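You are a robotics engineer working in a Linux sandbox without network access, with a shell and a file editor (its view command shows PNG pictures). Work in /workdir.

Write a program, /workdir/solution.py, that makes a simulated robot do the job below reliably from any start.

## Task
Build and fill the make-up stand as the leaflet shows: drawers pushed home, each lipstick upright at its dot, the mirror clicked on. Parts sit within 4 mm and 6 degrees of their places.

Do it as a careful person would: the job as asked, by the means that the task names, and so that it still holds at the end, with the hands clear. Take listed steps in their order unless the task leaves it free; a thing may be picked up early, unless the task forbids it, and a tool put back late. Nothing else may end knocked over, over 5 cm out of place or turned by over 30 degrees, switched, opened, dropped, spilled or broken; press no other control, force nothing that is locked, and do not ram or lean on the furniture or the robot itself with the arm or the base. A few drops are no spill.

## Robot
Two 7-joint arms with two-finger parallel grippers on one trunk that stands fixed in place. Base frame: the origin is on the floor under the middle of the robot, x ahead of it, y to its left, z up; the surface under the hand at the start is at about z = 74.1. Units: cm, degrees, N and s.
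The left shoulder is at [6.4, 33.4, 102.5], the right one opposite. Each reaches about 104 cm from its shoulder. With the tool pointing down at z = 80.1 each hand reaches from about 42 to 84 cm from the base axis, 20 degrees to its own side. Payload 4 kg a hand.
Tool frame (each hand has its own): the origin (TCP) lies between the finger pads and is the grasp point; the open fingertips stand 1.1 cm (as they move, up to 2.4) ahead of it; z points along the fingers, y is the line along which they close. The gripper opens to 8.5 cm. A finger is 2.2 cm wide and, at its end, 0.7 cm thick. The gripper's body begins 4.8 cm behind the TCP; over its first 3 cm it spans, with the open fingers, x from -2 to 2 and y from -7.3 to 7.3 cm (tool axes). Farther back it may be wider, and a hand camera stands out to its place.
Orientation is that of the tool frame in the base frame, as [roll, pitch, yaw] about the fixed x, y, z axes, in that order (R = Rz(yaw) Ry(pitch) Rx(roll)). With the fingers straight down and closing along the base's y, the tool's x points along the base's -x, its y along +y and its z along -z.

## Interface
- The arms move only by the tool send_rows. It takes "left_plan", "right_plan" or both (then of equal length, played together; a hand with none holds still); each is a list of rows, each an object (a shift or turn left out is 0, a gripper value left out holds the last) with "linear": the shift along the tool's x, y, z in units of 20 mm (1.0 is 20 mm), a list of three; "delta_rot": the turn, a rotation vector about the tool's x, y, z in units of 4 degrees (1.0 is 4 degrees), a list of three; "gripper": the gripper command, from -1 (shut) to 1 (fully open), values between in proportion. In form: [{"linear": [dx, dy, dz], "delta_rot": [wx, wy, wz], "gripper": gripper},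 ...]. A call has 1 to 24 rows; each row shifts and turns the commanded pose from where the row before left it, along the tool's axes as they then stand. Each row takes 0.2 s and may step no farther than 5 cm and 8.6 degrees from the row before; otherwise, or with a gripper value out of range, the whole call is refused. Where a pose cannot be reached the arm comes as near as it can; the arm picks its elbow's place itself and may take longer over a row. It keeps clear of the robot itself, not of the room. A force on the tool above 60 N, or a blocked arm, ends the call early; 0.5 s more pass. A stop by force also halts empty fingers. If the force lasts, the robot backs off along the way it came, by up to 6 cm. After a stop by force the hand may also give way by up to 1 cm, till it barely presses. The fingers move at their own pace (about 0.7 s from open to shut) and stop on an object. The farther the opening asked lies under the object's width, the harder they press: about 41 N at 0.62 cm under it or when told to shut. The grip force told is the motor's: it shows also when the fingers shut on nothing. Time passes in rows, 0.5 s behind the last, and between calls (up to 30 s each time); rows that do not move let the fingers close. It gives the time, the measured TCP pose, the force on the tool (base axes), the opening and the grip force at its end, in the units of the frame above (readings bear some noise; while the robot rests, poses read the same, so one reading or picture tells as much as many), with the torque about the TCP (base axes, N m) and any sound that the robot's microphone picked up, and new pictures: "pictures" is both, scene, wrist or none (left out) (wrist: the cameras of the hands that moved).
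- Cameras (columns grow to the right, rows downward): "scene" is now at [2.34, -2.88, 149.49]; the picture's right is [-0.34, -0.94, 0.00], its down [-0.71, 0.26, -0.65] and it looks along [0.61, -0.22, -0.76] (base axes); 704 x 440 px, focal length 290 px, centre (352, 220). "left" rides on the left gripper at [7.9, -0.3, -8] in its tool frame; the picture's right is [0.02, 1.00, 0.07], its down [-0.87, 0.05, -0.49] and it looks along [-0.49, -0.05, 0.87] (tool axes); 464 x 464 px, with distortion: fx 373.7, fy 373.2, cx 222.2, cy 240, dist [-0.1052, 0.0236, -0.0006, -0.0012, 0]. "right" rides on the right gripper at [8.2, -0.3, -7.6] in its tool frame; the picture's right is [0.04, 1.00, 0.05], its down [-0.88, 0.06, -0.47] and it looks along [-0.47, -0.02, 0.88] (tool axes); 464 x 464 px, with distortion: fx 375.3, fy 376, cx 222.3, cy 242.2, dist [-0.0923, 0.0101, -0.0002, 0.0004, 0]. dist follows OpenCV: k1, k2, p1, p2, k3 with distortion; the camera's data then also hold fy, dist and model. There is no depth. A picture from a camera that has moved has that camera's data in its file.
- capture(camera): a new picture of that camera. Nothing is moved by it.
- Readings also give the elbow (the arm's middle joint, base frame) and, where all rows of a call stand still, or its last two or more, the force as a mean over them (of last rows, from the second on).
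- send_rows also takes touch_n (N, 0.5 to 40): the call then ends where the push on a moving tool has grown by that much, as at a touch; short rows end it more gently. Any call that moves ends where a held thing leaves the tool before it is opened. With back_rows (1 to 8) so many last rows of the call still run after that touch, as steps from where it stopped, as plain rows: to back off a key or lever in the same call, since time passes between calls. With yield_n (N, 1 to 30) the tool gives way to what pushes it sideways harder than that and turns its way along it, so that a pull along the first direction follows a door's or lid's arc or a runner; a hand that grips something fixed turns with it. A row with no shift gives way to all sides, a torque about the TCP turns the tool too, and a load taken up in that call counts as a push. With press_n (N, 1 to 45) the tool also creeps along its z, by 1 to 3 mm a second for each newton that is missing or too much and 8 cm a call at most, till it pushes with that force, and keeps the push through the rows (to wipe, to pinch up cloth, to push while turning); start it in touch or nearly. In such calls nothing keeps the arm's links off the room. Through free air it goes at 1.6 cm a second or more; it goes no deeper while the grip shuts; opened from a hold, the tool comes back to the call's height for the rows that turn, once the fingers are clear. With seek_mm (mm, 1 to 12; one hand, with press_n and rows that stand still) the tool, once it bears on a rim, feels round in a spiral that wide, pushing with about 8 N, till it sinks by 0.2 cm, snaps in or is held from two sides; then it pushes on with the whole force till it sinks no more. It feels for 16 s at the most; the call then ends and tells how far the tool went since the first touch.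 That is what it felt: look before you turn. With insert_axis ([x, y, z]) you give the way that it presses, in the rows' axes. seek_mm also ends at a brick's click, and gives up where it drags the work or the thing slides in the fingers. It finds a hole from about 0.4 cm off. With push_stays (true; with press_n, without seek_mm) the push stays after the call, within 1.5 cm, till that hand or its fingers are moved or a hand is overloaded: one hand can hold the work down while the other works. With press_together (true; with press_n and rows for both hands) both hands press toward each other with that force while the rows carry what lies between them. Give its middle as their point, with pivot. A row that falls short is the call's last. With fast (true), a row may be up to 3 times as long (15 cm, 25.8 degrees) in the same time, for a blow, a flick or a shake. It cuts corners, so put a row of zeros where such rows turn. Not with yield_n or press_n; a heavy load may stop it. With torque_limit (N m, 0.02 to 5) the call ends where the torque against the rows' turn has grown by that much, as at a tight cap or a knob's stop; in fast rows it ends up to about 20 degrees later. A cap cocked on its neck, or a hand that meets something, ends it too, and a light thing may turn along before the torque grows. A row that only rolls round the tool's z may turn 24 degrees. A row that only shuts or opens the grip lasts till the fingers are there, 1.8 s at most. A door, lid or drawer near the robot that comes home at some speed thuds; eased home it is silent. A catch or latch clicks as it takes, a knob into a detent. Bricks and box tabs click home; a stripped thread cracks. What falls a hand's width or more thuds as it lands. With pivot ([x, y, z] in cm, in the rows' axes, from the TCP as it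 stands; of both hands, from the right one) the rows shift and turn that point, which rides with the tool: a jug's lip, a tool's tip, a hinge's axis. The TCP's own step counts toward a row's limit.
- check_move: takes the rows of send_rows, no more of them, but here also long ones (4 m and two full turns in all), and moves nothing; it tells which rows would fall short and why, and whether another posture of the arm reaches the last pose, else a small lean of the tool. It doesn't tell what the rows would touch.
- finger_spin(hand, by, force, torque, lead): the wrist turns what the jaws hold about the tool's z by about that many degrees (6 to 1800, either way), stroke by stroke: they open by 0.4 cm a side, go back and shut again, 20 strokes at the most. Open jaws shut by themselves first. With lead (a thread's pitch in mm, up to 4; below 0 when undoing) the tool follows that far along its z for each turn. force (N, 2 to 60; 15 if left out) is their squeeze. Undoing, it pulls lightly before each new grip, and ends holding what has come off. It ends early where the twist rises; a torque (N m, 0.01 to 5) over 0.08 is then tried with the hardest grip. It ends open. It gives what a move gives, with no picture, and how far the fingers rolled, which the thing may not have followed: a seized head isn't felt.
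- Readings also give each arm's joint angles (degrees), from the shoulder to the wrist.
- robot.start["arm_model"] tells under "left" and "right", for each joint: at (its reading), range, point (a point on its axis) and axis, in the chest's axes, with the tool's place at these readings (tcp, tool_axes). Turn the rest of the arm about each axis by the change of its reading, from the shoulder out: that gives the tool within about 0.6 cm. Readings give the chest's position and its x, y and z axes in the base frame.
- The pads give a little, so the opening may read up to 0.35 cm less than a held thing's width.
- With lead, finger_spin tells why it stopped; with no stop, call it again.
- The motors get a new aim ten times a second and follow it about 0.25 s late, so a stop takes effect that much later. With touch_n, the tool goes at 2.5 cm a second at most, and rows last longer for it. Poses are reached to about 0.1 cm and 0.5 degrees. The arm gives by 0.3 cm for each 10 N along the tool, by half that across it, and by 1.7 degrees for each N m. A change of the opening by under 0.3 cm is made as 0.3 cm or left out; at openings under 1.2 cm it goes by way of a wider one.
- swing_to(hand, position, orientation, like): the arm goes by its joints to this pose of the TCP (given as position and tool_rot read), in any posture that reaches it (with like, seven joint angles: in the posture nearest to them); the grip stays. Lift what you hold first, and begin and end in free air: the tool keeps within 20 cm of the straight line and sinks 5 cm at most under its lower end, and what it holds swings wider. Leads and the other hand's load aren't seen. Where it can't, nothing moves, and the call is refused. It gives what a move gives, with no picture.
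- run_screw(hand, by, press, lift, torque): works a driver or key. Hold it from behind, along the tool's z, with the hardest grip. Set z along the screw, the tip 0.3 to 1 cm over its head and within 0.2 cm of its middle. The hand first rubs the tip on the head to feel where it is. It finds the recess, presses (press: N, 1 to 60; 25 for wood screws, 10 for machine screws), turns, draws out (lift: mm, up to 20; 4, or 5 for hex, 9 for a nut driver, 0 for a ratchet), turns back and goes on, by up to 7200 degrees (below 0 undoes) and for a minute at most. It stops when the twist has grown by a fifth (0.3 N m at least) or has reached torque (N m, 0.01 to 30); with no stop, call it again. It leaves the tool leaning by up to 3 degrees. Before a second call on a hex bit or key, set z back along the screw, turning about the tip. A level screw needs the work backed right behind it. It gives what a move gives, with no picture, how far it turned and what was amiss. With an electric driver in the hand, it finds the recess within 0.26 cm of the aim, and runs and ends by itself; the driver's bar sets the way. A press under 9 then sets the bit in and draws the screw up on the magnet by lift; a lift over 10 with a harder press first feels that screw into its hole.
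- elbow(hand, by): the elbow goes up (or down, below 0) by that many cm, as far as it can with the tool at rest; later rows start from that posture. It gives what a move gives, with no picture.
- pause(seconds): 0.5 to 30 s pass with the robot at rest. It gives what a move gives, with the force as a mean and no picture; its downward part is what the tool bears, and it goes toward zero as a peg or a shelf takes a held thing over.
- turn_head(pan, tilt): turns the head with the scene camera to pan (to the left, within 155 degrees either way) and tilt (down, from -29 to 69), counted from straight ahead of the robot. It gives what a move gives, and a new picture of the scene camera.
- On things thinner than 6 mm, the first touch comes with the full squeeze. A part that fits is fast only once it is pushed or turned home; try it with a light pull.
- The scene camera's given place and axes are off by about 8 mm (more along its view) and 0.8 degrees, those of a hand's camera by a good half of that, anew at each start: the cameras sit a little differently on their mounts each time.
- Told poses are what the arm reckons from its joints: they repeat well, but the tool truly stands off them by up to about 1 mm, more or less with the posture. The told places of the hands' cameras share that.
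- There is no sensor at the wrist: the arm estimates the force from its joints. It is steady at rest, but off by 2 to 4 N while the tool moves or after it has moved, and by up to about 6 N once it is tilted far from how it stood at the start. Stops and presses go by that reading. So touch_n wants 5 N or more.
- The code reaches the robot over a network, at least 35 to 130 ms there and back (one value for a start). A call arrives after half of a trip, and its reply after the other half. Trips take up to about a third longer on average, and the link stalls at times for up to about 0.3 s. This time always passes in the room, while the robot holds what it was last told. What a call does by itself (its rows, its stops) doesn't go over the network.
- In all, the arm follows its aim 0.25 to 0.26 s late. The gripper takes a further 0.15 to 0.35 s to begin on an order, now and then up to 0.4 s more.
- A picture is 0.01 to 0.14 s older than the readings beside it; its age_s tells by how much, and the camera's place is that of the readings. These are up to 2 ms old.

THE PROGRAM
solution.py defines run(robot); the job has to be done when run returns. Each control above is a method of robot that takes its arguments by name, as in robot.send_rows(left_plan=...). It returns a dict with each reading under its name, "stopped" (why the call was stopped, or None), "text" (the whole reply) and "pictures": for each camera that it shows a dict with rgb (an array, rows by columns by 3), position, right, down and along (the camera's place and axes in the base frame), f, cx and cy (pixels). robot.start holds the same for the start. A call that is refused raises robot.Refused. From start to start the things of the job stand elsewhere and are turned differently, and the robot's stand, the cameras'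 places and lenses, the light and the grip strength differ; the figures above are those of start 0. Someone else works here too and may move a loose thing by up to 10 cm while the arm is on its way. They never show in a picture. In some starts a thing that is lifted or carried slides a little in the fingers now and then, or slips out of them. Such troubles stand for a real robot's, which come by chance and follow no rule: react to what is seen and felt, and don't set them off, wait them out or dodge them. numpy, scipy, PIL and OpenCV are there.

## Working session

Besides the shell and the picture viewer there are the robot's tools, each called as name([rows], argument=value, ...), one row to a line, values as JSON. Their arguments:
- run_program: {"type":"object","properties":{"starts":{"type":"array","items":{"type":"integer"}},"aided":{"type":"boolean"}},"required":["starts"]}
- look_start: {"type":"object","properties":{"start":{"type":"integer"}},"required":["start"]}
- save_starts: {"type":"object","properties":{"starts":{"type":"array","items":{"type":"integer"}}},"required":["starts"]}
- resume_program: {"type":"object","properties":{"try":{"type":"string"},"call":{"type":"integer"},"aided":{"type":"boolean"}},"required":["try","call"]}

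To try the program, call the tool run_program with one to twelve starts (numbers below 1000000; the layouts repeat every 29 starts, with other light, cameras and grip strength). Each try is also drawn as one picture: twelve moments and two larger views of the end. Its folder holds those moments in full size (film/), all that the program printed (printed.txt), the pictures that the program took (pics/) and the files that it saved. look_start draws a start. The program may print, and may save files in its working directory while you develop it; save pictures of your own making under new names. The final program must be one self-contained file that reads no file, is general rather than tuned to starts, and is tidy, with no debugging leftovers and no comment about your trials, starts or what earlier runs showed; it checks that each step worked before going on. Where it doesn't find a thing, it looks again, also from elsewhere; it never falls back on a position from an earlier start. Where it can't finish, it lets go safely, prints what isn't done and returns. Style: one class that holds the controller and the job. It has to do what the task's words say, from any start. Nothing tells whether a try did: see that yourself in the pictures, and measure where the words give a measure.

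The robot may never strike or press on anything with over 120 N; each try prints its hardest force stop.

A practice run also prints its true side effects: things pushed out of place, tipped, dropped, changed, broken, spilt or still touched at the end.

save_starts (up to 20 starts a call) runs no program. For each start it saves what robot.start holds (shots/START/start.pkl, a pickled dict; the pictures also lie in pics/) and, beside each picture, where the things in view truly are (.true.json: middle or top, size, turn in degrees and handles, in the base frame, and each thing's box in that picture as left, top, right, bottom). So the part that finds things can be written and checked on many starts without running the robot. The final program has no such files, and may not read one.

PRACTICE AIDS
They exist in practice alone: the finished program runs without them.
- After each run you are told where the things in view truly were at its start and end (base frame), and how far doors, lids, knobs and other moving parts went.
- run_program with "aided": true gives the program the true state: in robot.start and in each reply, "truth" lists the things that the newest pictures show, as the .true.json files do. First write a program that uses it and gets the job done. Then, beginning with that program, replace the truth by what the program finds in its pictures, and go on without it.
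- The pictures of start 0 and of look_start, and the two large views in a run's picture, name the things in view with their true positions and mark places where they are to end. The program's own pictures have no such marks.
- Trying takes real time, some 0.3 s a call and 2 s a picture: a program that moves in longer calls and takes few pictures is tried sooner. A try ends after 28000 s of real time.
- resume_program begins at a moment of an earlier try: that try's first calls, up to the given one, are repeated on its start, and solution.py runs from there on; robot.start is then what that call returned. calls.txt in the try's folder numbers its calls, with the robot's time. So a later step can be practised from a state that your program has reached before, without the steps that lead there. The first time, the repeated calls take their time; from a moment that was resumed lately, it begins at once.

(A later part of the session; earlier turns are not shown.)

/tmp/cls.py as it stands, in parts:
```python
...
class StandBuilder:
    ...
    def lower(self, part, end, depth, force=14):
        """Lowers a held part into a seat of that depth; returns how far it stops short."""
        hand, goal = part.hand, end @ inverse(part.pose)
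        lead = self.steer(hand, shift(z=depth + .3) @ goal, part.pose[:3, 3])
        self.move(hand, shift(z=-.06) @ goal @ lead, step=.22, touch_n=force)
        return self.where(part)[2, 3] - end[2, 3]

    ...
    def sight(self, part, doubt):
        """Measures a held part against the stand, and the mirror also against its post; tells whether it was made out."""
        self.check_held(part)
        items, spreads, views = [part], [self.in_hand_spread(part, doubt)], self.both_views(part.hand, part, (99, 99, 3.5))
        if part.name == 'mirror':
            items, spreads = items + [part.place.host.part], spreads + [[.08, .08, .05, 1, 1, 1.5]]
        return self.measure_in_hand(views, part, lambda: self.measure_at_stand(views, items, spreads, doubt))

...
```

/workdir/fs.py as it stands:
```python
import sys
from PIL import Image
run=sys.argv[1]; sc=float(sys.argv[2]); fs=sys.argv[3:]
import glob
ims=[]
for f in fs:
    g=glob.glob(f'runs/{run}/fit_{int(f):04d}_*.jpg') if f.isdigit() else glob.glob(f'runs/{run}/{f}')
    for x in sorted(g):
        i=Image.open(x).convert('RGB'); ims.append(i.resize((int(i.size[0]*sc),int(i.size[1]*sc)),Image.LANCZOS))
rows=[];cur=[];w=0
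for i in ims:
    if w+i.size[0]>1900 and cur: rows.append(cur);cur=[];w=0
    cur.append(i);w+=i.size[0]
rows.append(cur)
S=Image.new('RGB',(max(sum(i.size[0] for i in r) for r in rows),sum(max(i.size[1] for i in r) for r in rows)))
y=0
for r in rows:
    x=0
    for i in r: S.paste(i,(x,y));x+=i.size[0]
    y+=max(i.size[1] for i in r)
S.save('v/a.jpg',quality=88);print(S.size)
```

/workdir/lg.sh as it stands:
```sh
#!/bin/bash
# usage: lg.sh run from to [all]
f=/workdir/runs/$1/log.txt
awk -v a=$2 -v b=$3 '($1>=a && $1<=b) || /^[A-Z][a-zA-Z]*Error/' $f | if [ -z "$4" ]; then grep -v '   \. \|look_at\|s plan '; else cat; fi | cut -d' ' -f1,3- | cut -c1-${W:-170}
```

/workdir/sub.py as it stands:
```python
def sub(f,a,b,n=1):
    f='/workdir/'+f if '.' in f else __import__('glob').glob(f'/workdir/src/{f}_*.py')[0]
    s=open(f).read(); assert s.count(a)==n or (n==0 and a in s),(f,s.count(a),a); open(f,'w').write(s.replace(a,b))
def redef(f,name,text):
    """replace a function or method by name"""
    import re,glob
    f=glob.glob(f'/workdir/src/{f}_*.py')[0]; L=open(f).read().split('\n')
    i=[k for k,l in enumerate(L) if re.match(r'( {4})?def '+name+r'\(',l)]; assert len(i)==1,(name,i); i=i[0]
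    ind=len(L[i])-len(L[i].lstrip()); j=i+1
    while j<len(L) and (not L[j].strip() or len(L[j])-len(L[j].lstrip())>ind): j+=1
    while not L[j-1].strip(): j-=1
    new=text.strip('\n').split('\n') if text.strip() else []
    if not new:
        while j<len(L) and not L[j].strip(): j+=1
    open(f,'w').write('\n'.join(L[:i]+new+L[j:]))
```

View /workdir/v/a.jpg

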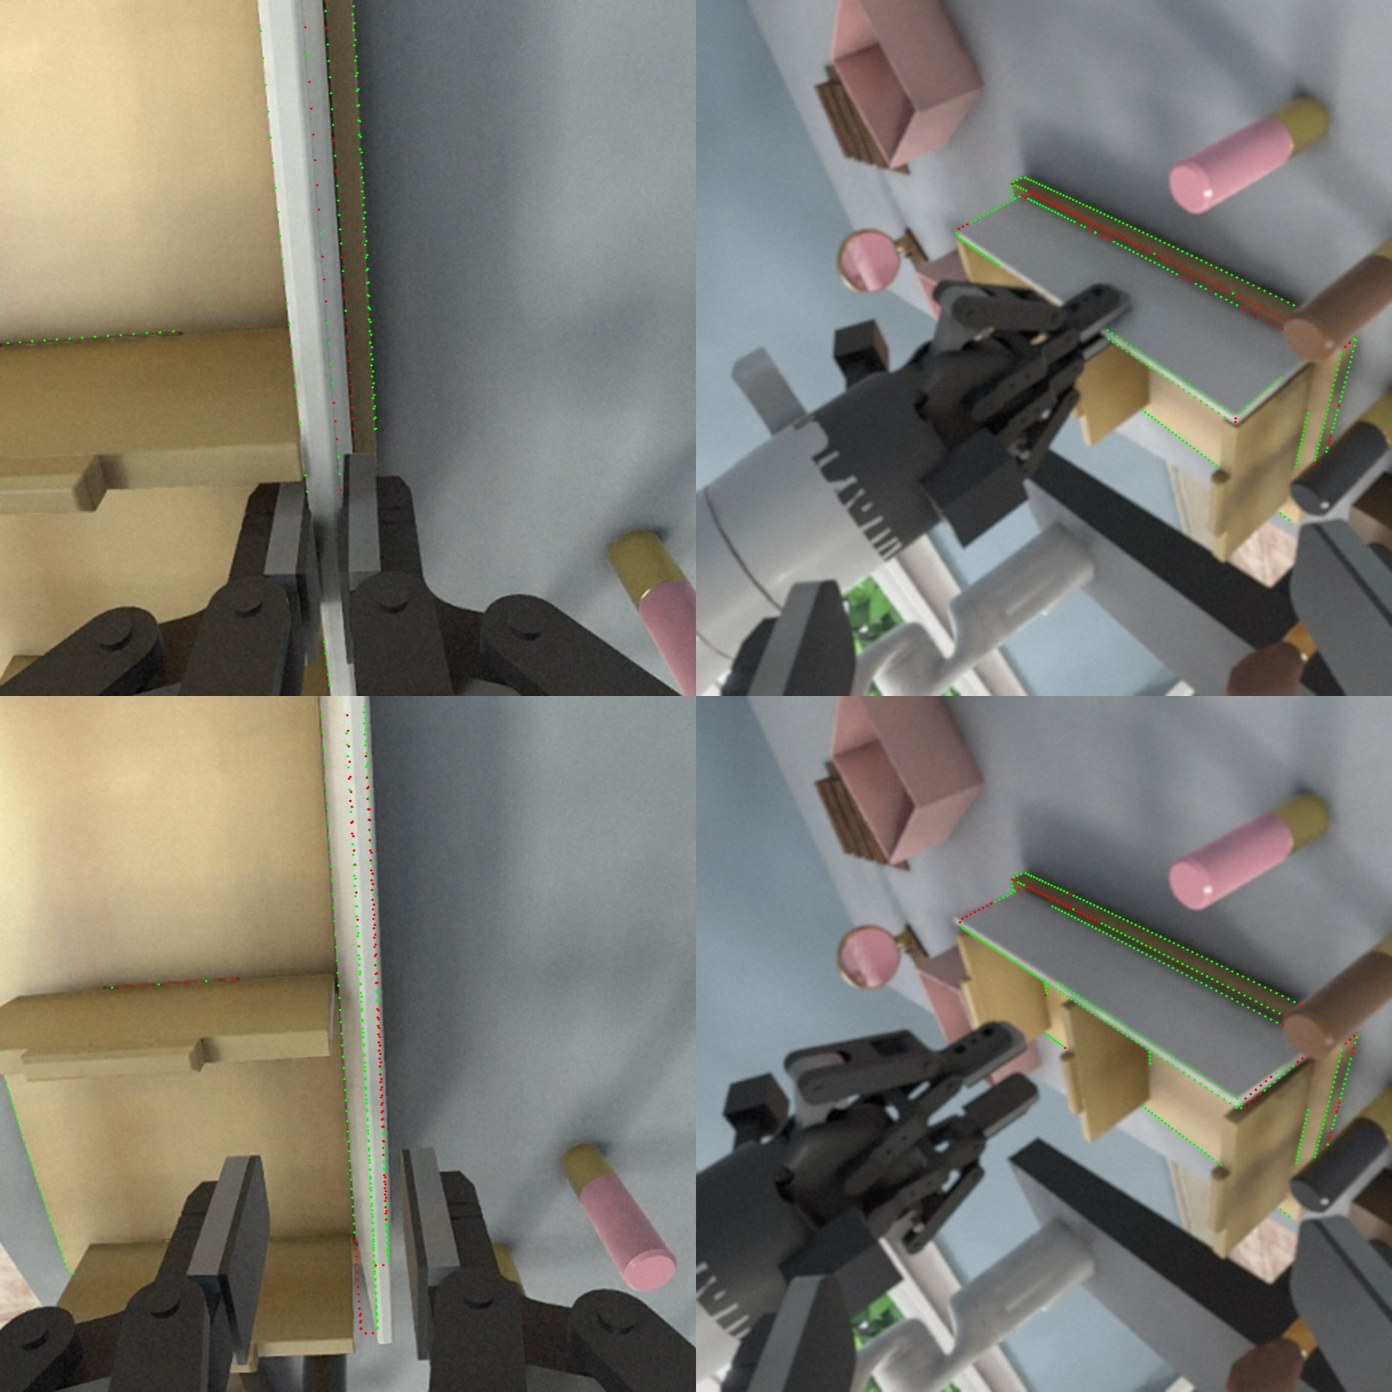

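```bash
cd /workdir && python -c "
from sub import *
sub('j','''            if self.lower(part, end, depth) > .3:
''','''            caught = self.lower(part, end, depth) > .3
            if caught:
''')
sub('j','not self.sight(part, 1) or self.seated','not self.sight(part, 1 + caught) or self.seated')
" && python build.py && cat drops.txt && df -h /workdir | tail -1
```

```text
2553 lines
{}
/dev/vda        252G   27G   55G  34% /
```

run_program(starts=[130,137,140,143,146,150,153,155])

```text
start 130: the program ran to its end; ended at 1757 s after 968 calls; force stops 0; side effects: mu base on the floor; mu wall on the floor; mu wall on the floor; mu wall on the floor; mu back on the floor; mu plum on the floor; picture: runs/058_start130/film.png
truly, at the start (base frame, cm): make-up stand base middle [56.1, 1.5, 74.1], turned -20.0 degrees; upright panel middle [70.4, 40.5, 77.5], turned 79.0 degrees; upright panel middle [70.8, 38.0, 77.5], turned 75.0 degrees; upright panel middle [68.9, 32.7, 77.5], turned 79.0 degrees; white back panel middle [71.2, 44.4, 77.1], turned -11.0 degrees; pink drawer middle [46.7, 23.6, 76.2], turned -97.0 degrees; pink drawer middle [71.3, 16.8, 76.2], turned -164.0 degrees; top deck middle [85.2, -15.6, 75.3], turned 123.0 degrees; ruby lipstick middle [60.4, -44.9, 77.0], turned -110.0 degrees; rose lipstick middle [62.5, -16.3, 77.0], turned -115.0 degrees; coral lipstick middle [44.7, -30.0, 77.0], turned 61.0 degrees; plum lipstick middle [61.5, -32.4, 77.0], turned -134.0 degrees; cocoa lipstick middle [57.2, -19.9, 77.0], turned 51.0 degrees; onyx lipstick middle [49.1, -18.6, 77.0], turned 126.0 degrees; black powder brush middle [42.1, -18.9, 80.5], turned 159.0 degrees; teal shadow brush middle [41.1,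 -23.3, 79.7], turned -134.0 degrees
truly, at the end (base frame, cm): make-up stand base middle [29.4, 5.9, 3.4], turned -97.0 degrees; upright panel middle [27.3, -15.4, -0.2], turned 123.0 degrees; pink drawer middle [46.8, 23.8, 76.2], turned -97.0 degrees; pink drawer middle [71.3, 16.8, 76.2], turned -164.0 degrees; top deck middle [62.6, -28.8, 75.3], turned 3.0 degrees; ruby lipstick middle [60.4, -44.9, 77.0], turned -110.0 degrees; rose lipstick middle [62.0, -12.7, 74.4], turned -171.0 degrees; coral lipstick middle [71.9, -46.9, 74.4], turned 83.0 degrees; plum lipstick middle [69.8, -39.9, 0.4], turned -118.0 degrees; cocoa lipstick middle [57.2, -19.9, 77.0], turned 51.0 degrees; onyx lipstick middle [49.1, -18.6, 77.0], turned 126.0 degrees; black powder brush middle [41.6, -18.7, 80.5], turned 160.0 degrees; teal shadow brush middle [40.7, -23.1, 79.7], turned -134.0 degrees; teal shadow brush middle [38.8, -31.8, 79.7], turned -125.0 degrees; black powder brush middle [39.8, -27.4, 80.5], turned 159.0 degrees; gold mirror stem middle [37.5, -38.1, 77.9], turned 83.0 degrees
Mishap: the upright may have left its slot.
Mishap: no hand can put the upright aside.
Mishap: the stand is not where it was.
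Mishap: the deck does not go in.
Mishap: the stand is not where it was.
Mishap: the base is nowhere to be seen.
Mishap: the base is nowhere to be seen.
Mishap: the base is nowhere to be seen.
Not done: deck, 14 more.
calls 968 real 2202

start 137: the program ran to its end; ended at 1440 s after 797 calls; force stops 0; side effects: none; picture: runs/058_start137/film.png
truly, at the start (base frame, cm): make-up stand base middle [68.8, 8.9, 75.5], turned 15.0 degrees; upright panel middle [61.5, 47.0, 78.8], turned 93.0 degrees; upright panel middle [60.4, 41.5, 78.8], turned 93.0 degrees; upright panel middle [62.7, 39.3, 78.8], turned 93.0 degrees; white back panel middle [61.3, 50.9, 78.4], turned -177.0 degrees; pink drawer middle [50.3, 26.8, 77.5], turned 4.0 degrees; pink drawer middle [70.5, 25.2, 77.5], turned -78.0 degrees; top deck middle [95.2, -8.3, 76.6], turned 98.0 degrees; ruby lipstick middle [73.1, -16.4, 78.3], turned 141.0 degrees; rose lipstick middle [81.2, -24.2, 78.3], turned -144.0 degrees; coral lipstick middle [85.0, -27.5, 78.3], turned 164.0 degrees; plum lipstick middle [82.1, -38.5, 78.3], turned 6.0 degrees; cocoa lipstick middle [68.1, -15.6, 78.3], turned -55.0 degrees; onyx lipstick middle [64.5, -11.9, 78.3], turned -85.0 degrees; black powder brush middle [60.1, -15.9, 81.7], turned -160.0 degrees; teal shadow brush middle [60.5, -20.2, 80.9], turned -64.0 degrees
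truly, at the end (base frame, cm): make-up stand base middle [58.2, 7.2, 75.5], turned -54.0 degrees; upright panel middle [51.4, 16.5, 79.0], turned -54.0 degrees; upright panel middle [58.2, 7.3, 79.0], turned -53.0 degrees; upright panel middle [65.0, -2.0, 79.0], turned -53.0 degrees; white back panel middle [63.3, 11.0, 78.5], turned 126.0 degrees; pink drawer middle [54.1, 11.5, 78.8], turned -53.0 degrees; pink drawer middle [61.0, 2.2, 78.8], turned -53.0 degrees; top deck middle [58.5, 7.5, 83.6], turned -53.0 degrees; ruby lipstick middle [53.1, 14.4, 86.6], turned 163.0 degrees; rose lipstick middle [55.1, 11.5, 86.6], turned -63.0 degrees; coral lipstick middle [57.2, 8.8, 86.6], turned 126.0 degrees; plum lipstick middle [59.3, 6.0, 86.6], turned -4.0 degrees; cocoa lipstick middle [61.4, 3.0, 86.6], turned -49.0 degrees; onyx lipstick middle [63.5, 0.3, 86.6], turned -33.0 degrees; black powder brush middle [56.5, 18.1, 89.2], turned -141.0 degrees; teal shadow brush middle [59.0, 14.6, 88.4], turned 122.0 degrees
The stand is built and filled.
calls 797 real 1361

start 140: the program ran to its end; ended at 1325 s after 793 calls; force stops 0; side effects: none; picture: runs/058_start140/film.png
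truly, at the start (base frame, cm): make-up stand base middle [54.5, 14.9, 74.1], turned -175.0 degrees; upright panel middle [58.2, 58.5, 77.2], turned 120.0 degrees; upright panel middle [62.2, 54.8, 77.2], turned 123.0 degrees; upright panel middle [64.2, 51.7, 77.2], turned 123.0 degrees; white back panel middle [58.2, 61.1, 76.8], turned -147.0 degrees; pink drawer middle [46.1, 31.0, 76.0], turned -102.0 degrees; pink drawer middle [62.6, 33.0, 76.0], turned -72.0 degrees; top deck middle [78.7, -13.7, 75.1], turned 90.0 degrees; ruby lipstick middle [62.8, -33.6, 76.7], turned 159.0 degrees; rose lipstick middle [60.8, -3.3, 76.7], turned -72.0 degrees; coral lipstick middle [66.8, -28.5, 76.7], turned -25.0 degrees; plum lipstick middle [53.8, -3.8, 76.7], turned -46.0 degrees; cocoa lipstick middle [62.5, -16.7, 76.7], turned 137.0 degrees; onyx lipstick middle [60.6, -21.5, 76.7], turned 111.0 degrees; black powder brush middle [45.3, -3.6, 80.0], turned 77.0 degrees; teal shadow brush middle [45.8, -7.7, 79.2], turned -153.0 degrees
truly, at the end (base frame, cm): make-up stand base middle [54.5, 14.8, 74.1], turned -175.0 degrees; upright panel middle [65.4, 15.8, 77.4], turned -174.0 degrees; upright panel middle [43.6, 13.7, 77.4], turned 6.0 degrees; upright panel middle [54.5, 14.8, 77.4], turned 6.0 degrees; pink drawer middle [49.0, 15.0, 77.2], turned -174.0 degrees; pink drawer middle [59.9, 16.0, 77.2], turned -175.0 degrees; top deck middle [54.5, 14.4, 81.8], turned -175.0 degrees; ruby lipstick middle [62.7, 15.5, 84.6], turned -165.0 degrees; rose lipstick middle [59.5, 15.2, 84.6], turned -68.0 degrees; coral lipstick middle [56.1, 14.9, 84.6], turned 11.0 degrees; plum lipstick middle [52.9, 14.5, 84.6], turned -11.0 degrees; cocoa lipstick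 middle [49.5, 14.2, 84.6], turned 83.0 degrees; onyx lipstick middle [46.3, 13.9, 84.6], turned 147.0 degrees; black powder brush middle [64.2, 10.8, 87.1], turned -158.0 degrees; teal shadow brush middle [60.1, 10.5, 86.4], turned -177.0 degrees; teal shadow brush middle [49.8, 9.5, 86.4], turned 80.0 degrees
Mishap: the fingers met something on their way to the upright.
The stand is built and filled.
calls 793 real 1262

start 143: the program ran to its end; ended at 1287 s after 754 calls; force stops 0; side effects: none; picture: runs/058_start143/film.png
truly, at the start (base frame, cm): make-up stand base middle [70.6, 3.9, 73.7], turned 58.0 degrees; upright panel middle [66.4, 45.5, 76.9], turned 85.0 degrees; upright panel middle [66.1, 41.7, 76.9], turned 86.0 degrees; upright panel middle [65.7, 38.0, 76.9], turned 85.0 degrees; white back panel middle [66.7, 49.2, 76.5], turned 175.0 degrees; pink drawer middle [54.7, 25.4, 75.6], turned -82.0 degrees; pink drawer middle [71.6, 25.7, 75.6], turned -92.0 degrees; top deck middle [85.7, -23.0, 74.8], turned -70.0 degrees; ruby lipstick middle [71.5, -36.1, 76.4], turned -127.0 degrees; rose lipstick middle [63.5, -30.2, 76.4], turned 160.0 degrees; coral lipstick middle [62.6, -20.9, 76.4], turned -34.0 degrees; plum lipstick middle [66.9, -26.3, 76.4], turned -29.0 degrees; cocoa lipstick middle [63.7, -16.3, 76.4], turned -95.0 degrees; onyx lipstick middle [74.7, -27.8, 76.4], turned -49.0 degrees; black powder brush middle [51.7, -19.3, 79.7], turned -54.0 degrees; teal shadow brush middle [53.4, -23.2, 79.0], turned -65.0 degrees
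truly, at the end (base frame, cm): make-up stand base middle [52.7, 4.0, 73.7], turned -76.0 degrees; upright panel middle [50.0, 14.8, 77.1], turned -75.0 degrees; upright panel middle [52.8, 4.0, 77.1], turned -75.0 degrees; upright panel middle [55.6, -6.8, 77.1], turned -75.0 degrees; white back panel middle [58.7, 5.6, 76.6], turned 104.0 degrees; pink drawer middle [53.4, -1.6, 76.9], turned -75.0 degrees; pink drawer middle [50.6, 9.2, 76.9], turned -76.0 degrees; top deck middle [53.2, 4.1, 81.6], turned -75.0 degrees; ruby lipstick middle [50.8, 12.3, 84.4], turned -83.0 degrees; rose lipstick middle [51.6, 9.0, 84.4], turned -110.0 degrees; coral lipstick middle [52.5, 5.8, 84.4], turned -4.0 degrees; plum lipstick middle [53.3, 2.5, 84.4], turned 16.0 degrees; cocoa lipstick middle [54.2, -0.8, 84.4], turned -81.0 degrees; onyx lipstick middle [55.1, -4.1, 84.4], turned -2.0 degrees; black powder brush middle [55.2, 14.4, 87.0], turned -39.0 degrees; teal shadow brush middle [56.3, 10.4, 86.2], turned -37.0 degrees
The stand is built and filled.
calls 754 real 1251

start 146: the program ran to its end; ended at 1427 s after 812 calls; force stops 0; side effects: none; picture: runs/058_start146/film.png
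truly, at the start (base frame, cm): make-up stand base middle [69.8, -5.7, 74.9], turned -92.0 degrees; upright panel middle [64.9, 32.9, 78.2], turned 95.0 degrees; upright panel middle [65.2, 29.0, 78.2], turned 95.0 degrees; upright panel middle [65.6, 25.0, 78.2], turned 95.0 degrees; white back panel middle [64.5, 36.8, 77.8], turned -175.0 degrees; pink drawer middle [52.1, 0.7, 76.9], turned -50.0 degrees; pink drawer middle [71.2, 16.4, 76.9], turned -94.0 degrees; top deck middle [83.6, -39.2, 76.0], turned -69.0 degrees; ruby lipstick middle [54.0, -24.8, 77.8], turned -98.0 degrees; rose lipstick middle [62.4, -23.1, 77.8], turned 103.0 degrees; coral lipstick middle [67.6, -47.4, 77.8], turned -131.0 degrees; plum lipstick middle [60.4, -46.2, 77.8], turned -131.0 degrees; cocoa lipstick middle [54.3, -13.8, 77.8], turned -64.0 degrees; onyx lipstick middle [59.5, -32.4, 77.8], turned -111.0 degrees; black powder brush middle [48.7, -26.3, 81.2], turned -79.0 degrees; teal shadow brush middle [49.9, -30.5, 80.4], turned 128.0 degrees
truly, at the end (base frame, cm): make-up stand base middle [60.9, -5.8, 74.9], turned -91.0 degrees; upright panel middle [61.2, 5.8, 78.4], turned 89.0 degrees; upright panel middle [61.0, -5.8, 78.4], turned -91.0 degrees; upright panel middle [60.8, -17.4, 78.4], turned 90.0 degrees; pink drawer middle [60.1, -11.6, 78.3], turned -91.0 degrees; pink drawer middle [60.3, 0.0, 78.3], turned -91.0 degrees; top deck middle [61.4, -5.8, 83.1], turned -91.0 degrees; ruby lipstick middle [61.2, 3.1, 86.1], turned -39.0 degrees; rose lipstick middle [61.1, -0.4, 86.1], turned 117.0 degrees; coral lipstick middle [61.1, -4.0, 86.1], turned -87.0 degrees; plum lipstick middle [61.0, -7.5, 86.1], turned -148.0 degrees; cocoa lipstick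 middle [61.0, -11.1, 86.1], turned -64.0 degrees; onyx lipstick middle [60.9, -14.5, 86.1], turned -82.0 degrees; black powder brush middle [66.2, 3.9, 88.7], turned -78.0 degrees; teal shadow brush middle [66.1, -0.3, 87.9], turned -174.0 degrees; teal shadow brush middle [66.0, -11.3, 87.9], turned 27.0 degrees
The stand is built and filled.
calls 812 real 1316

start 150: the program ran to its end; ended at 1402 s after 786 calls; force stops 0; side effects: none; picture: runs/058_start150/film.png
truly, at the start (base frame, cm): make-up stand base middle [64.5, 7.7, 74.6], turned -163.0 degrees; upright panel middle [59.2, 48.0, 77.9], turned 64.0 degrees; upright panel middle [58.4, 44.0, 77.9], turned 64.0 degrees; upright panel middle [56.7, 40.6, 77.9], turned 64.0 degrees; white back panel middle [61.8, 51.0, 77.5], turned -26.0 degrees; pink drawer middle [50.2, 23.8, 76.6], turned -41.0 degrees; pink drawer middle [70.0, 32.8, 76.6], turned -52.0 degrees; top deck middle [93.9, -7.4, 75.7], turned -88.0 degrees; ruby lipstick middle [80.3, -30.5, 77.4], turned -38.0 degrees; rose lipstick middle [64.8, -2.4, 77.4], turned 43.0 degrees; coral lipstick middle [77.9, -24.2, 77.4], turned 69.0 degrees; plum lipstick middle [68.8, -12.1, 77.4], turned 77.0 degrees; cocoa lipstick middle [59.5, -11.4, 77.4], turned 161.0 degrees; onyx lipstick middle [66.7, -22.1, 77.4], turned 56.0 degrees; black powder brush middle [55.0, -19.7, 80.8], turned 14.0 degrees; teal shadow brush middle [61.7, -37.9, 80.0], turned -161.0 degrees
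truly, at the end (base frame, cm): make-up stand base middle [58.6, 7.7, 74.6], turned -134.0 degrees; upright panel middle [58.7, 7.6, 78.1], turned 47.0 degrees; upright panel middle [66.6, 15.9, 78.1], turned 47.0 degrees; upright panel middle [50.9, -0.7, 78.1], turned -133.0 degrees; pink drawer middle [62.1, 12.3, 78.0], turned -133.0 degrees; pink drawer middle [54.2, 4.0, 78.0], turned -134.0 degrees; top deck middle [59.0, 7.3, 82.7], turned -133.0 degrees; ruby lipstick middle [64.8, 13.8, 85.6], turned 8.0 degrees; rose lipstick middle [62.5, 11.3, 85.6], turned -32.0 degrees; coral lipstick middle [60.0, 8.8, 85.6], turned 85.0 degrees; plum lipstick middle [57.6, 6.2, 85.6], turned 79.0 degrees; cocoa lipstick middle [55.2, 3.7, 85.6], turned 178.0 degrees; onyx lipstick middle [52.9, 1.2, 85.6], turned 43.0 degrees; black powder brush middle [55.8, -2.8, 88.3], turned 136.0 degrees; teal shadow brush middle [58.7, 0.2, 87.5], turned -100.0 degrees; teal shadow brush middle [66.2, 8.1, 87.5], turned 124.0 degrees
The stand is built and filled.
calls 786 real 1280

start 153: the program ran to its end; ended at 1238 s after 710 calls; force stops 0; side effects: none; picture: runs/058_start153/film.png
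truly, at the start (base frame, cm): make-up stand base middle [69.6, 9.0, 73.8], turned 169.0 degrees; upright panel middle [70.6, 49.7, 77.0], turned 127.0 degrees; upright panel middle [71.9, 47.7, 77.0], turned 129.0 degrees; upright panel middle [74.3, 44.7, 77.0], turned 129.0 degrees; white back panel middle [67.1, 53.6, 76.6], turned 39.0 degrees; pink drawer middle [58.0, 30.8, 75.8], turned -91.0 degrees; pink drawer middle [75.5, 29.4, 75.8], turned 99.0 degrees; top deck middle [79.9, -25.2, 74.9], turned 70.0 degrees; ruby lipstick middle [66.4, -10.1, 76.6], turned -128.0 degrees; rose lipstick middle [58.1, -45.1, 76.6], turned -158.0 degrees; coral lipstick middle [56.8, -25.8, 76.6], turned 105.0 degrees; plum lipstick middle [57.2, -31.3, 76.6], turned -93.0 degrees; cocoa lipstick middle [57.8, -8.1, 76.6], turned -133.0 degrees; onyx lipstick middle [73.2, -7.2, 76.6], turned 63.0 degrees; black powder brush middle [48.2, -7.8, 79.9], turned 155.0 degrees; teal shadow brush middle [48.4, -12.1, 79.1], turned 62.0 degrees
truly, at the end (base frame, cm): make-up stand base middle [54.9, 9.0, 73.8], turned 110.0 degrees; upright panel middle [58.7, -1.6, 77.2], turned 111.0 degrees; upright panel middle [54.8, 8.9, 77.2], turned 111.0 degrees; upright panel middle [50.9, 19.5, 77.2], turned -69.0 degrees; white back panel middle [49.0, 6.8, 76.8], turned 110.0 degrees; pink drawer middle [57.5, 3.9, 77.1], turned 110.0 degrees; pink drawer middle [53.5, 14.5, 77.1], turned 110.0 degrees; top deck middle [54.4, 8.8, 81.7], turned 111.0 degrees; ruby lipstick middle [57.7, 0.9, 84.6], turned -122.0 degrees; rose lipstick middle [56.5, 4.1, 84.6], turned -107.0 degrees; coral lipstick middle [55.3, 7.3, 84.6], turned 141.0 degrees; plum lipstick middle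 [54.1, 10.6, 84.6], turned -58.0 degrees; cocoa lipstick middle [52.9, 13.7, 84.6], turned -127.0 degrees; onyx lipstick middle [51.7, 17.0, 84.6], turned 115.0 degrees; black powder brush middle [46.8, 16.1, 87.2], turned 151.0 degrees; teal shadow brush middle [48.3, 12.2, 86.5], turned 37.0 degrees
The stand is built and filled.
calls 710 real 1149

start 155: the program ran to its end; ended at 2108 s after 1363 calls; force stops 0; side effects: none; picture: runs/058_start155/film.png
truly, at the start (base frame, cm): make-up stand base middle [56.7, -22.3, 75.5], turned -174.0 degrees; upright panel middle [69.8, 20.1, 78.8], turned 79.0 degrees; upright panel middle [69.9, 15.9, 78.8], turned 77.0 degrees; upright panel middle [68.4, 10.7, 78.8], turned 79.0 degrees; white back panel middle [70.7, 23.9, 78.0], turned 169.0 degrees; pink drawer middle [50.5, -0.4, 77.5], turned -47.0 degrees; pink drawer middle [68.9, -4.3, 77.5], turned -85.0 degrees; top deck middle [77.1, -53.7, 76.6], turned 96.0 degrees; ruby lipstick middle [58.5, -54.7, 78.3], turned -99.0 degrees; rose lipstick middle [61.1, -37.3, 78.3], turned 75.0 degrees; coral lipstick middle [71.7, -34.2, 78.3], turned 169.0 degrees; plum lipstick middle [39.2, -67.9, 78.3], turned -66.0 degrees; cocoa lipstick middle [45.9, -63.7, 78.3], turned -172.0 degrees; onyx lipstick middle [59.5, -45.2, 78.3], turned -160.0 degrees; black powder brush middle [47.7, -36.5, 81.7], turned 42.0 degrees; teal shadow brush middle [42.4, -48.3, 80.9], turned -76.0 degrees
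truly, at the end (base frame, cm): make-up stand base middle [52.5, -20.1, 75.5], turned 154.0 degrees; upright panel middle [42.3, -15.1, 79.0], turned -26.0 degrees; upright panel middle [62.6, -25.2, 79.0], turned 154.0 degrees; white back panel middle [49.7, -25.8, 78.5], turned 154.0 degrees; top deck middle [52.3, -20.6, 83.6], turned 154.0 degrees; ruby lipstick middle [60.2, -24.1, 86.5], turned -65.0 degrees; rose lipstick middle [57.0, -22.6, 86.5], turned 19.0 degrees; coral lipstick middle [53.9, -21.1, 86.5], turned 173.0 degrees; plum lipstick middle [50.9, -19.5, 86.5], turned -33.0 degrees; cocoa lipstick middle [47.8, -18.0, 86.5], turned -127.0 degrees; onyx lipstick middle [44.7, -16.5, 86.5], turned -126.0 degrees; black powder brush middle [41.7, -20.5, 89.1], turned 64.0 degrees; teal shadow brush middle [45.4, -22.3, 88.3], turned -59.0 degrees; teal shadow brush middle [55.1, -27.0, 88.3], turned -162.0 degrees; black powder brush middle [58.8, -28.9, 89.1], turned -22.0 degrees; gold mirror stem middle [47.9, -27.5, 75.4], turned -128.0 degrees
Mishap: the powder brush is nowhere to be seen.
Mishap: the powder brush is nowhere to be seen.
Mishap: the powder brush is nowhere to be seen.
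Mishap: stopped in row 5 (left hand): the held thing left the tool.
Mishap: stopped in row 4 (right hand): the held thing left the tool.
Mishap: no hand can put the post aside.
Mishap: no hand can put the post aside.
Mishap: no hand can bring the post to its place.
Mishap: no hand can bring the post to its place.
Mishap: no hand can bring the post to its place.
Mishap: no hand can bring the post to its place.
Not done: post, 1 more.
calls 1363 real 1931
```

```bash
cd /workdir && W=170 ./lg.sh 058_start130 180 620 | awk '!($2=="still" && $(NF-7)>.55)' | grep -v "POINT\| plan " | cut -c1-190 | head -90
```

```text
182 measure back panel 0.95 [0 0 0 0.03 0.08 -0.01]
194 measure back panel 0.86 [-0.15 0 0.07 0.07 -0.02 0.01] base 0.78 [-0.06 0.01 0.01 -0.06 0 -0.02] [0.01 0.03 -0.04 0 0.11 0.05]
198 short back panel -0.01
200 measure back panel 0.83 [-0.18 0 0.02 0.05 0.18 0.03] base 0.70 [0.03 -0.01 -0.01 0.07 -0.01 0.03] [0.02 0 -0.05 -0.01 0.11 0.04]
206 measure back panel 0.81 [0 -0.02 0.06 -0.03 -0.32 0.05] base 0.74 [-0.01 -0.01 0.04 0.03 -0.05 0.05] [-0.01 0.06 -0.03 -0.11 0.1 0.06]
206 PLACED back panel [-0.02 0.01 -0.07 -0.13 0.12 -0.13]
206 CHOSEN deck right [0 5.2 3.1] -15 22.78 4.70 right [0 5.2 3.1] -15 24.24 4.70 meet None cost 47.02
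210 ELBOW right [19 63 34 45 -41 67 41] [8 61 0 44 -7 61 28]
212 measure deck 0.67 [0 0 0 0.02 0.01 0]
212 PULL 5.75 [0.74 6.67 0 0 0 45] 2.12
220 CHOSEN deck right [2.8 -0.3 2.7] 10 7.43 6.60 right [2.8 -0.3 2.7] 10 5.19 6.60 meet None cost 12.63
228 measure deck 0.72 [0 0 0 0 0.01 0]
233 measure deck 0.64 [0 0 0 0.03 -0.11 0.01]
241 measure deck 0.70 [-0.02 0.03 -0.06 0.28 0.25 0.06] base 0.56 [-0.07 0.08 0 0.01 0.04 0.3] [0.01 -0.07 0.02 0.05 -0.04 -0.01]
241 MISHAP the upright may have left its slot work>advance>carry_out>insert>sight>measure_in_hand><lambda>>measure_at_stand
271 ELBOW left [1 24 -72 112 57 54 11] [54 9 0 113 26 36 39]
273 measure base 0.65 [0 0.02 -0.09 0.39 -0.02 0.06] [0.06 -0.04 0.07 0 -0.02 -0.09] [0.06 -0.05 0.07 -0.01 -0.02 -0.08] [0.02 0.02 0.03 -0.08 0.06 0]
273 still upright 0.30 304.81 [0.12 -0.29 -0.07 -0.17 0.85 5.35]
281 measure upright 0.21 [0.66 -0.24 0.05 0.55 1.32 -0.17] [0.02 -0.03 0.01 0.04 0.03 0.01]
284 ELBOW left [18 66 -40 54 -14 38 -9] [33 61 0 54 -60 49 12]
290 measure ruby lipstick 0.88 [-0.09 -0.14 0 -0.11 -0.05 0] [0.02 0.01 -0.01 -0.02 0.05 0]
299 measure upright 0.38 [0.03 -0.11 0 -0.74 0.1 -2.58] [-0.01 0.01 0 -0.01 -0.02 -0.01] [0 0 -0.01 0 0.01 0]
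299 likeliest upright 0.69 1 [47.78 16.92 73.94]
299 REFOUND upright [47.78 16.92 74 -14.2 76.5 -92.3]
306 measure deck 0.77 [0.04 0 0.06 -0.19 -0.12 -0.03] [0.09 -0.01 0.04 -0.07 0.18 0.12]
311 MISHAP no hand can put the upright aside work>advance>plan_step>plan_aside
311 NUDGE upright left -1.24 [57.32 12.92 77 -180 0 -93.5] [-5.99 0.36 0]
355 measure base 0.77 [-0.07 -0.03 0 -0.03 -0.14 -0.09] [-0.03 0.04 0 -0.06 0.02 0.08] [0.01 0.09 -0.02 0 0.02 0.05] [-0.03 0.04 0.01 -0.07 0.02 0.05]
355 still upright 0.39 524.47 [-0.12 0.78 -0.27 4.04 0.92 -2.53]
362 measure upright 0.31 [-0.09 0.61 -0.34 2.08 0.71 -0.29] [-0.01 0.02 0 -0.03 -0.01 0]
372 likeliest upright 0.70 1 [44.42 18.26 73.78]
372 REFOUND upright [44.42 18.26 73.81 0.3 77.2 -93]
372 CHOSEN upright right [0 -4.2 3.7] -75 24.73 6.10 left [0 0 5.2] 10 0.86 3.20 meet [45.46 -1.58 89.27 7.2 22.4 98.3] cost 49.36
382 measure upright 0.66 [0.01 0.01 0 -0.02 0.05 0.03]
399 measure upright 0.87 [0.09 0.11 0.02 0.46 -0.16 -0.14] [0 0.06 -0.01 -0.1 -0.03 0.01]
404 measure upright 0.68 [-0.36 -0.02 0.1 0.04 1.8 -0.17]
420 measure upright 0.68 [0 0.02 -0.07 0.11 0.09 -0.01] base 0.74 [0.04 0.13 -0.06 -0.01 0.04 -0.02] [0.04 0 -0.1 0.03 0.08 -0.03]
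425 short upright -0.03
427 measure upright 0.62 [0.01 -0.08 -0.02 -0.4 -0.03 -0.14] base 0.73 [-0.01 -0.08 0.04 0 0.01 0.08] [0.03 0.05 -0.07 -0.03 0.05 -0.01]
431 measure upright 0.66 [0.02 0.04 0.01 0.21 -0.07 0] base 0.76 [0.02 0.01 0.04 0 -0.01 -0.03] [0.01 0.06 -0.09 -0.01 0.07 0.02]
431 PLACED upright [-0.02 0.08 -0.01 0.09 0.01 -0.52]
431 jobs [24, 10, 30, 10, 30, 42, 30, 28, 28, 30, 42, 16, 16, 17, 17, 10, 12]
431 stand 468 stay 30.44 best 34.51 30.44 [50.94 -1.73 73.45 0 0 -92.5] [50.94 -1.73 73.45 0 0 -92.5]
431 CHOSEN deck right [2.8 -0.3 2.3] 0 4.45 6.60 right [2.8 -0.3 2.3] 0 2.91 6.60 meet None cost 7.36
436 measure deck 0.74 [0 0 0 0.03 0 0]
441 measure deck 0.71 [0 0 0 0.01 -0.1 -0.01]
452 measure deck 0.71 [-0.03 0.03 -0.06 0.29 0.21 -0.09] base 0.16 [-0.57 -0.45 0 -0.01 -0.03 1.01] [0.02 -0.05 -0.02 0.06 0 -0.02]
452 MISHAP the stand is not where it was work>advance>carry_out>insert>sight>measure_in_hand><lambda>>measure_at_stand
484 still base 0.16 809.92 [-0.27 0.91 -0.02 -0.29 0.2 0.21]
490 measure base 0.25 [-0.31 0.95 0.02 -0.4 -0.34 0.75] [0.03 0.04 0 -0.06 0.05 0.04]
490 likeliest base 0.50 19 [38.27 1.4 73.36]
490 measure base 0.76 [-0.09 -0.02 0 0.31 0.08 0.05] [-0.1 -0.01 0.02 -0.06 -0.04 -0.06] [-0.11 0 0.03 -0.06 -0.04 -0.07] [-0.01 0.04 -0.01 0.07 0.01 0.16]
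491 measure deck 0.66 [0 0 0 0.01 0 -0.01]
501 measure deck 0.74 [-0.01 0.01 -0.05 -0.08 -0.06 -0.04] base 0.81 [-0.06 0.11 -0.03 0.01 0.04 0.08] [-0.01 -0.09 -0.06 0.03 0.02 -0.02]
501 SWUNG deck [0.37 0 -0.67 -0.17 -10.11 -0.12] 1.00
501 travel fault right 11.70 ease -11.70 [3 42 0 133 -93 65 178] 3 4 over 0.00 [37.54 -3.22 89.34 176.5 -54.6 91.8] [37.65 -3.44 89.14 174.6 -64.7 94]
503 ELBOW right [34 50 44 134 -94 96 175] [3 42 0 133 -93 65 178]
506 measure deck 0.71 [0 0 -0.01 -0.08 0.04 0] base 0.79 [0.01 -0.07 0.01 -0.03 -0.06 0.01] [0.02 -0.06 -0.04 -0.01 -0.01 -0.11]
512 short deck 0.74
515 measure deck 0.73 [-0.02 0 -0.04 -0.07 0.08 -0.02] base 0.78 [-0.01 0.01 -0.02 -0.14 0.01 -0.03] [-0.01 -0.02 -0.03 0.06 -0.02 -0.05]
521 short deck 0.80
524 measure deck 0.74 [-0.03 0.01 -0.06 0.04 0.17 -0.02] base 0.80 [0.01 0.01 -0.02 -0.14 0.01 -0.05] [0 -0.04 -0.03 0.07 -0.05 -0.06]
530 short deck 0.78
533 measure deck 0.74 [-0.02 0.01 -0.04 0.03 0.11 0] base 0.79 [0 -0.03 0.01 -0.14 0.02 -0.1] [0.01 -0.04 -0.04 0.05 -0.04 -0.04]
539 short deck 0.78
540 MISHAP the deck does not go in work>advance>carry_out>insert
546 ELBOW right [39 36 99 89 -36 96 57] [-16 12 0 87 0 81 16]
574 measure base 0.79 [-0.01 -0.01 0.01 -0.18 -0.05 0] [-0.02 0.02 0.04 -0.01 0.05 0.01] [0.06 0.02 0.04 0.04 0.13 0.06] [0.03 0 0.01 -0.03 0.01 0.04]
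574 still ruby lipstick 0.00 0.00 [0 0 0 0 0 0]
579 measure ruby lipstick 0.85 [0.2 0.02 -0.06 -0.28 0.15 0] [0 0.01 -0.01 -0.01 0.01 0]
587 measure coral lipstick 0.75 [0.11 -0.02 0 -0.33 0.46 0] [0.04 -0.06 0.01 0.09 0.05 0.01]
594 measure plum lipstick 0.87 [0.14 0.09 -0.06 -0.19 0.01 0] [0.04 0 -0.02 0.01 0.05 0]
594 still powder brush 0.00 0.00 [0 0 0 0 0 0]
601 measure powder brush 0.84 [0.12 0.03 0.02 -0.14 0.33 0] [0 -0.03 0.01 0.04 0.01 0]
601 still shadow brush 0.00 0.00 [0 0 0 0 0 0]
606 measure shadow brush 0.87 [0.13 0.02 -0.01 -0.68 0.16 0] [0 0.01 0.01 -0.02 0.01 0]
613 measure shadow brush 0.81 [0.15 0.07 -0.03 -0.51 0.4 0] [0.03 -0.03 0 0.03 0.03 0]
613 still post 0.00 0.00 [0 0 0 0 0 0]
```

```bash
cd /workdir && W=170 ./lg.sh 058_start130 206 242 all | cut -c1-170; echo; W=170 ./lg.sh 058_start130 431 453 all | cut -c1-170; python fs.py 058_start130 0.4 206 241 452 501
```

```text
206 measure back panel 0.81 [0 -0.02 0.06 -0.03 -0.32 0.05] base 0.74 [-0.01 -0.01 0.04 0.03 -0.05 0.05] [-0.01 0.06 -0.03 -0.11 0.1 0.06]
206 PLACED back panel [-0.02 0.01 -0.07 -0.13 0.12 -0.13]
206 POINT 5
206 plan deck right [0 5.2 3.1] -15 22.78 4.70 right [0 5.2 3.1] -15 24.24 4.70 meet None cost 47.02
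206 plan deck None
206 CHOSEN deck right [0 5.2 3.1] -15 22.78 4.70 right [0 5.2 3.1] -15 24.24 4.70 meet None cost 47.02
207    . r 2 [59.08 -22.7 89.34] err [-0.05 0.06 0.11] 0.23 F [0.4 0.3 0.1] open 4.72  
209    . r 8 [68.95 -21.89 84.51] err [-0.03 0.04 0.03] 0.27 F [0.8 -0.7 0.1] open 4.72  
210    . r 7 [79.32 -19.28 84.76] err [-0.01 0.14 0.1] 0.23 F [0.4 -0.7 -0.4] open 4.72  
210 ELBOW right [19 63 34 45 -41 67 41] [8 61 0 44 -7 61 28]
212 measure deck 0.67 [0 0 0 0.02 0.01 0]
212 PULL 5.75 [0.74 6.67 0 0 0 45] 2.12
213    . r 5 [79.96 -18.83 82.11] err [-0.03 0.1 0.09] 0.45 F [0.6 1.2 -0.9] open 4.72 {'touch_n': 20} 
214    . r 4 [80.88 -18.28 77.98] err [-0.01 0.08 0.02] 0.45 F [0.1 0.8 -1.1] open 4.72 {'touch_n': 9} 
215    . r 2 [80.95 -18.28 78.06] err [0.06 0.08 0.1] 0.16 F [1 -0.3 -0.9] open 2.40  
218    . r 57 [78.4 -23.62 78.04] err [0.04 0.14 0.08] 0.45 F [2.3 -1.5 -1.3] open 2.40 {'touch_n': 15} 
219    . r 2 [78.39 -23.62 78.03] err [0.03 0.14 0.07] 0.52 F [0.9 -1.9 -1.4] open 4.77  
220    . r 7 [78.07 -25.43 84.84] err [0.1 0.07 0.12] 0.52 F [0.8 -0.8 -0.9] open 4.77  
220 POINT 5
220 plan deck right [2.8 -0.3 2.7] 10 7.43 6.60 right [2.8 -0.3 2.7] 10 5.19 6.60 meet None cost 12.63
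220 CHOSEN deck right [2.8 -0.3 2.7] 10 7.43 6.60 right [2.8 -0.3 2.7] 10 5.19 6.60 meet None cost 12.63
221    . r 2 [78.06 -25.42 84.8] err [0.09 0.08 0.08] 0.52 F [0.9 -0.8 -1] open 6.69  
223    . l 10 [57.92 13.96 109.4] err [-0.02 -0.14 0.09] 0.23 F [0.5 0.1 0] open 3.01  
224    . l 9 [43.93 43.84 108.16] err [-0.07 -0.16 0.16] 0.22 F [0.7 0.5 0.6] open 3.01  
226    . r 9 [76.26 -20.67 84.39] err [0.07 0.15 0.11] 0.20 F [2.4 -0.8 0.1] open 6.69  
227    . r 7 [75.51 -17.08 84.49] err [0.05 0.06 0.21] 0.61 F [1 0.8 -1.4] open 6.69  
228 measure deck 0.72 [0 0 0 0 0.01 0]
229    . r 6 [76.04 -16.97 81.69] err [0.04 0.06 0.16] 0.71 F [1 1 -2.2] open 6.64 {'touch_n': 20} 
230    . r 4 [76.72 -17.1 77.51] err [0.02 0.09 0.11] 0.71 F [-1.4 0.4 -0.7] open 6.64 {'touch_n': 9} 
231    . r 2 [76.74 -17.1 77.57] err [0.04 0.09 0.17] 0.21 F [-0.7 -0.8 -0.7] open 4.16  
232    . r 7 [76.79 -17.14 80.49] err [0.09 0.05 0.09] 0.31 F [1 -0.3 -7.7] open 4.16 {'touch_n': 40} 
233 measure deck 0.64 [0 0 0 0.03 -0.11 0.01]
235    . r 9 [66.53 -9.84 87.74] err [0.06 0.01 0.22] 0.34 F [0.2 0.9 -4.6] open 4.16  
236    . r 8 [50.59 -5.14 90.46] err [0.04 -0.12 0.25] 0.26 F [-0.7 -2 -4.8] open 4.16  
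237 look_at left 33.72
239    . l 11 [54.66 19.89 100.09] err [-0.08 -0.15 0.12] 0.17 F [-1.2 0 0.5] open 3.01  
240    . l 2 [54.66 19.89 100.08] err [-0.08 -0.15 0.11] 0.27 F [-1.2 0 0.4] open 8.51  
241 measure deck 0.70 [-0.02 0.03 -0.06 0.28 0.25 0.06] base 0.56 [-0.07 0.08 0 0.01 0.04 0.3] [0.01 -0.07 0.02 0.05 -0.04 -0.01]
241 MISHAP the upright may have left its slot work>advance>carry_out>insert>sight>measure_in_hand><lambda>>measure_at_stand
241 POINT mishap
242    . r 5 [50.59 -5.13 90.45] err [0 0.01 -0.01] 0.10 F [-0.3 -2.2 -4.8] open 4.16  

431 measure upright 0.66 [0.02 0.04 0.01 0.21 -0.07 0] base 0.76 [0.02 0.01 0.04 0 -0.01 -0.03] [0.01 0.06 -0.09 -0.01 0.07 0.02]
431 PLACED upright [-0.02 0.08 -0.01 0.09 0.01 -0.52]
431 POINT 5
431 jobs [24, 10, 30, 10, 30, 42, 30, 28, 28, 30, 42, 16, 16, 17, 17, 10, 12]
431 stand 468 stay 30.44 best 34.51 30.44 [50.94 -1.73 73.45 0 0 -92.5] [50.94 -1.73 73.45 0 0 -92.5]
431 plan deck right [2.8 -0.3 2.3] 0 4.45 6.60 right [2.8 -0.3 2.3] 0 2.91 6.60 meet None cost 7.36
431 CHOSEN deck right [2.8 -0.3 2.3] 0 4.45 6.60 right [2.8 -0.3 2.3] 0 2.91 6.60 meet None cost 7.36
432    . r 2 [53.55 -12.22 93.35] err [-0.07 -0.05 0.03] 0.23 F [1.8 -1.2 -1] open 6.59  
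434    . r 11 [61.06 -17.47 89.4] err [-0.01 -0.13 0] 0.20 F [-0.3 -1.4 0.2] open 6.59  
435    . r 10 [73.26 -22.89 83.98] err [-0.1 -0.12 -0.03] 0.39 F [0.5 -0.7 -1.1] open 6.59  
436 measure deck 0.74 [0 0 0 0.03 0 0]
437    . r 6 [73.25 -22.89 81.26] err [-0.09 -0.16 0.06] 0.08 F [-0.3 1.4 -0.6] open 6.59 {'touch_n': 20} 
438    . r 4 [73.28 -22.84 77.02] err [-0.06 -0.1 0.02] 0.08 F [0.2 1.3 -0.3] open 6.59 {'touch_n': 9} 
439    . r 2 [73.32 -22.85 77.05] err [-0.02 -0.11 0.05] 0.18 F [-0.1 1.6 0.5] open 4.16  
440    . r 7 [73.3 -22.88 80.06] err [-0.04 -0.14 0.06] 0.23 F [0.8 -0.2 -6.1] open 4.16 {'touch_n': 40} 
441 measure deck 0.71 [0 0 0 0.01 -0.1 -0.01]
443    . l 11 [51.29 18.05 108] err [0.04 -0.11 0] 0.30 F [1.1 0.3 0.9] open 3.20  
444    . l 11 [49.4 32.87 108] err [0.01 -0.14 0] 0.26 F [0.6 0 0.8] open 3.20  
445    . l 10 [44.03 43.85 107.97] err [0.03 -0.15 -0.03] 0.10 F [-0.6 0.4 0.2] open 3.20  
447    . r 11 [50.66 -5.08 89.74] err [0.04 -0.1 0.04] 0.58 F [3.5 -2.3 -5.2] open 4.16  
448 look_at left 36.41
450    . l 11 [54.81 19.79 99.71] err [-0.01 -0.18 -0.01] 0.27 F [-1.5 0.5 1.6] open 3.20  
451    . l 2 [54.82 19.79 99.71] err [0 -0.18 -0.01] 0.24 F [-1.5 0.4 1.7] open 8.51  
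452 measure deck 0.71 [-0.03 0.03 -0.06 0.29 0.21 -0.09] base 0.16 [-0.57 -0.45 0 -0.01 -0.03 1.01] [0.02 -0.05 -0.02 0.06 0 -0.02]
452 MISHAP the stand is not where it was work>advance>carry_out>insert>sight>measure_in_hand><lambda>>measure_at_stand
452 POINT mishap
453    . r 5 [50.64 -5.02 89.74] err [0.02 -0.04 0.04] 0.47 F [3.6 -1.6 -5.6] open 4.16  
(1484, 742)
```

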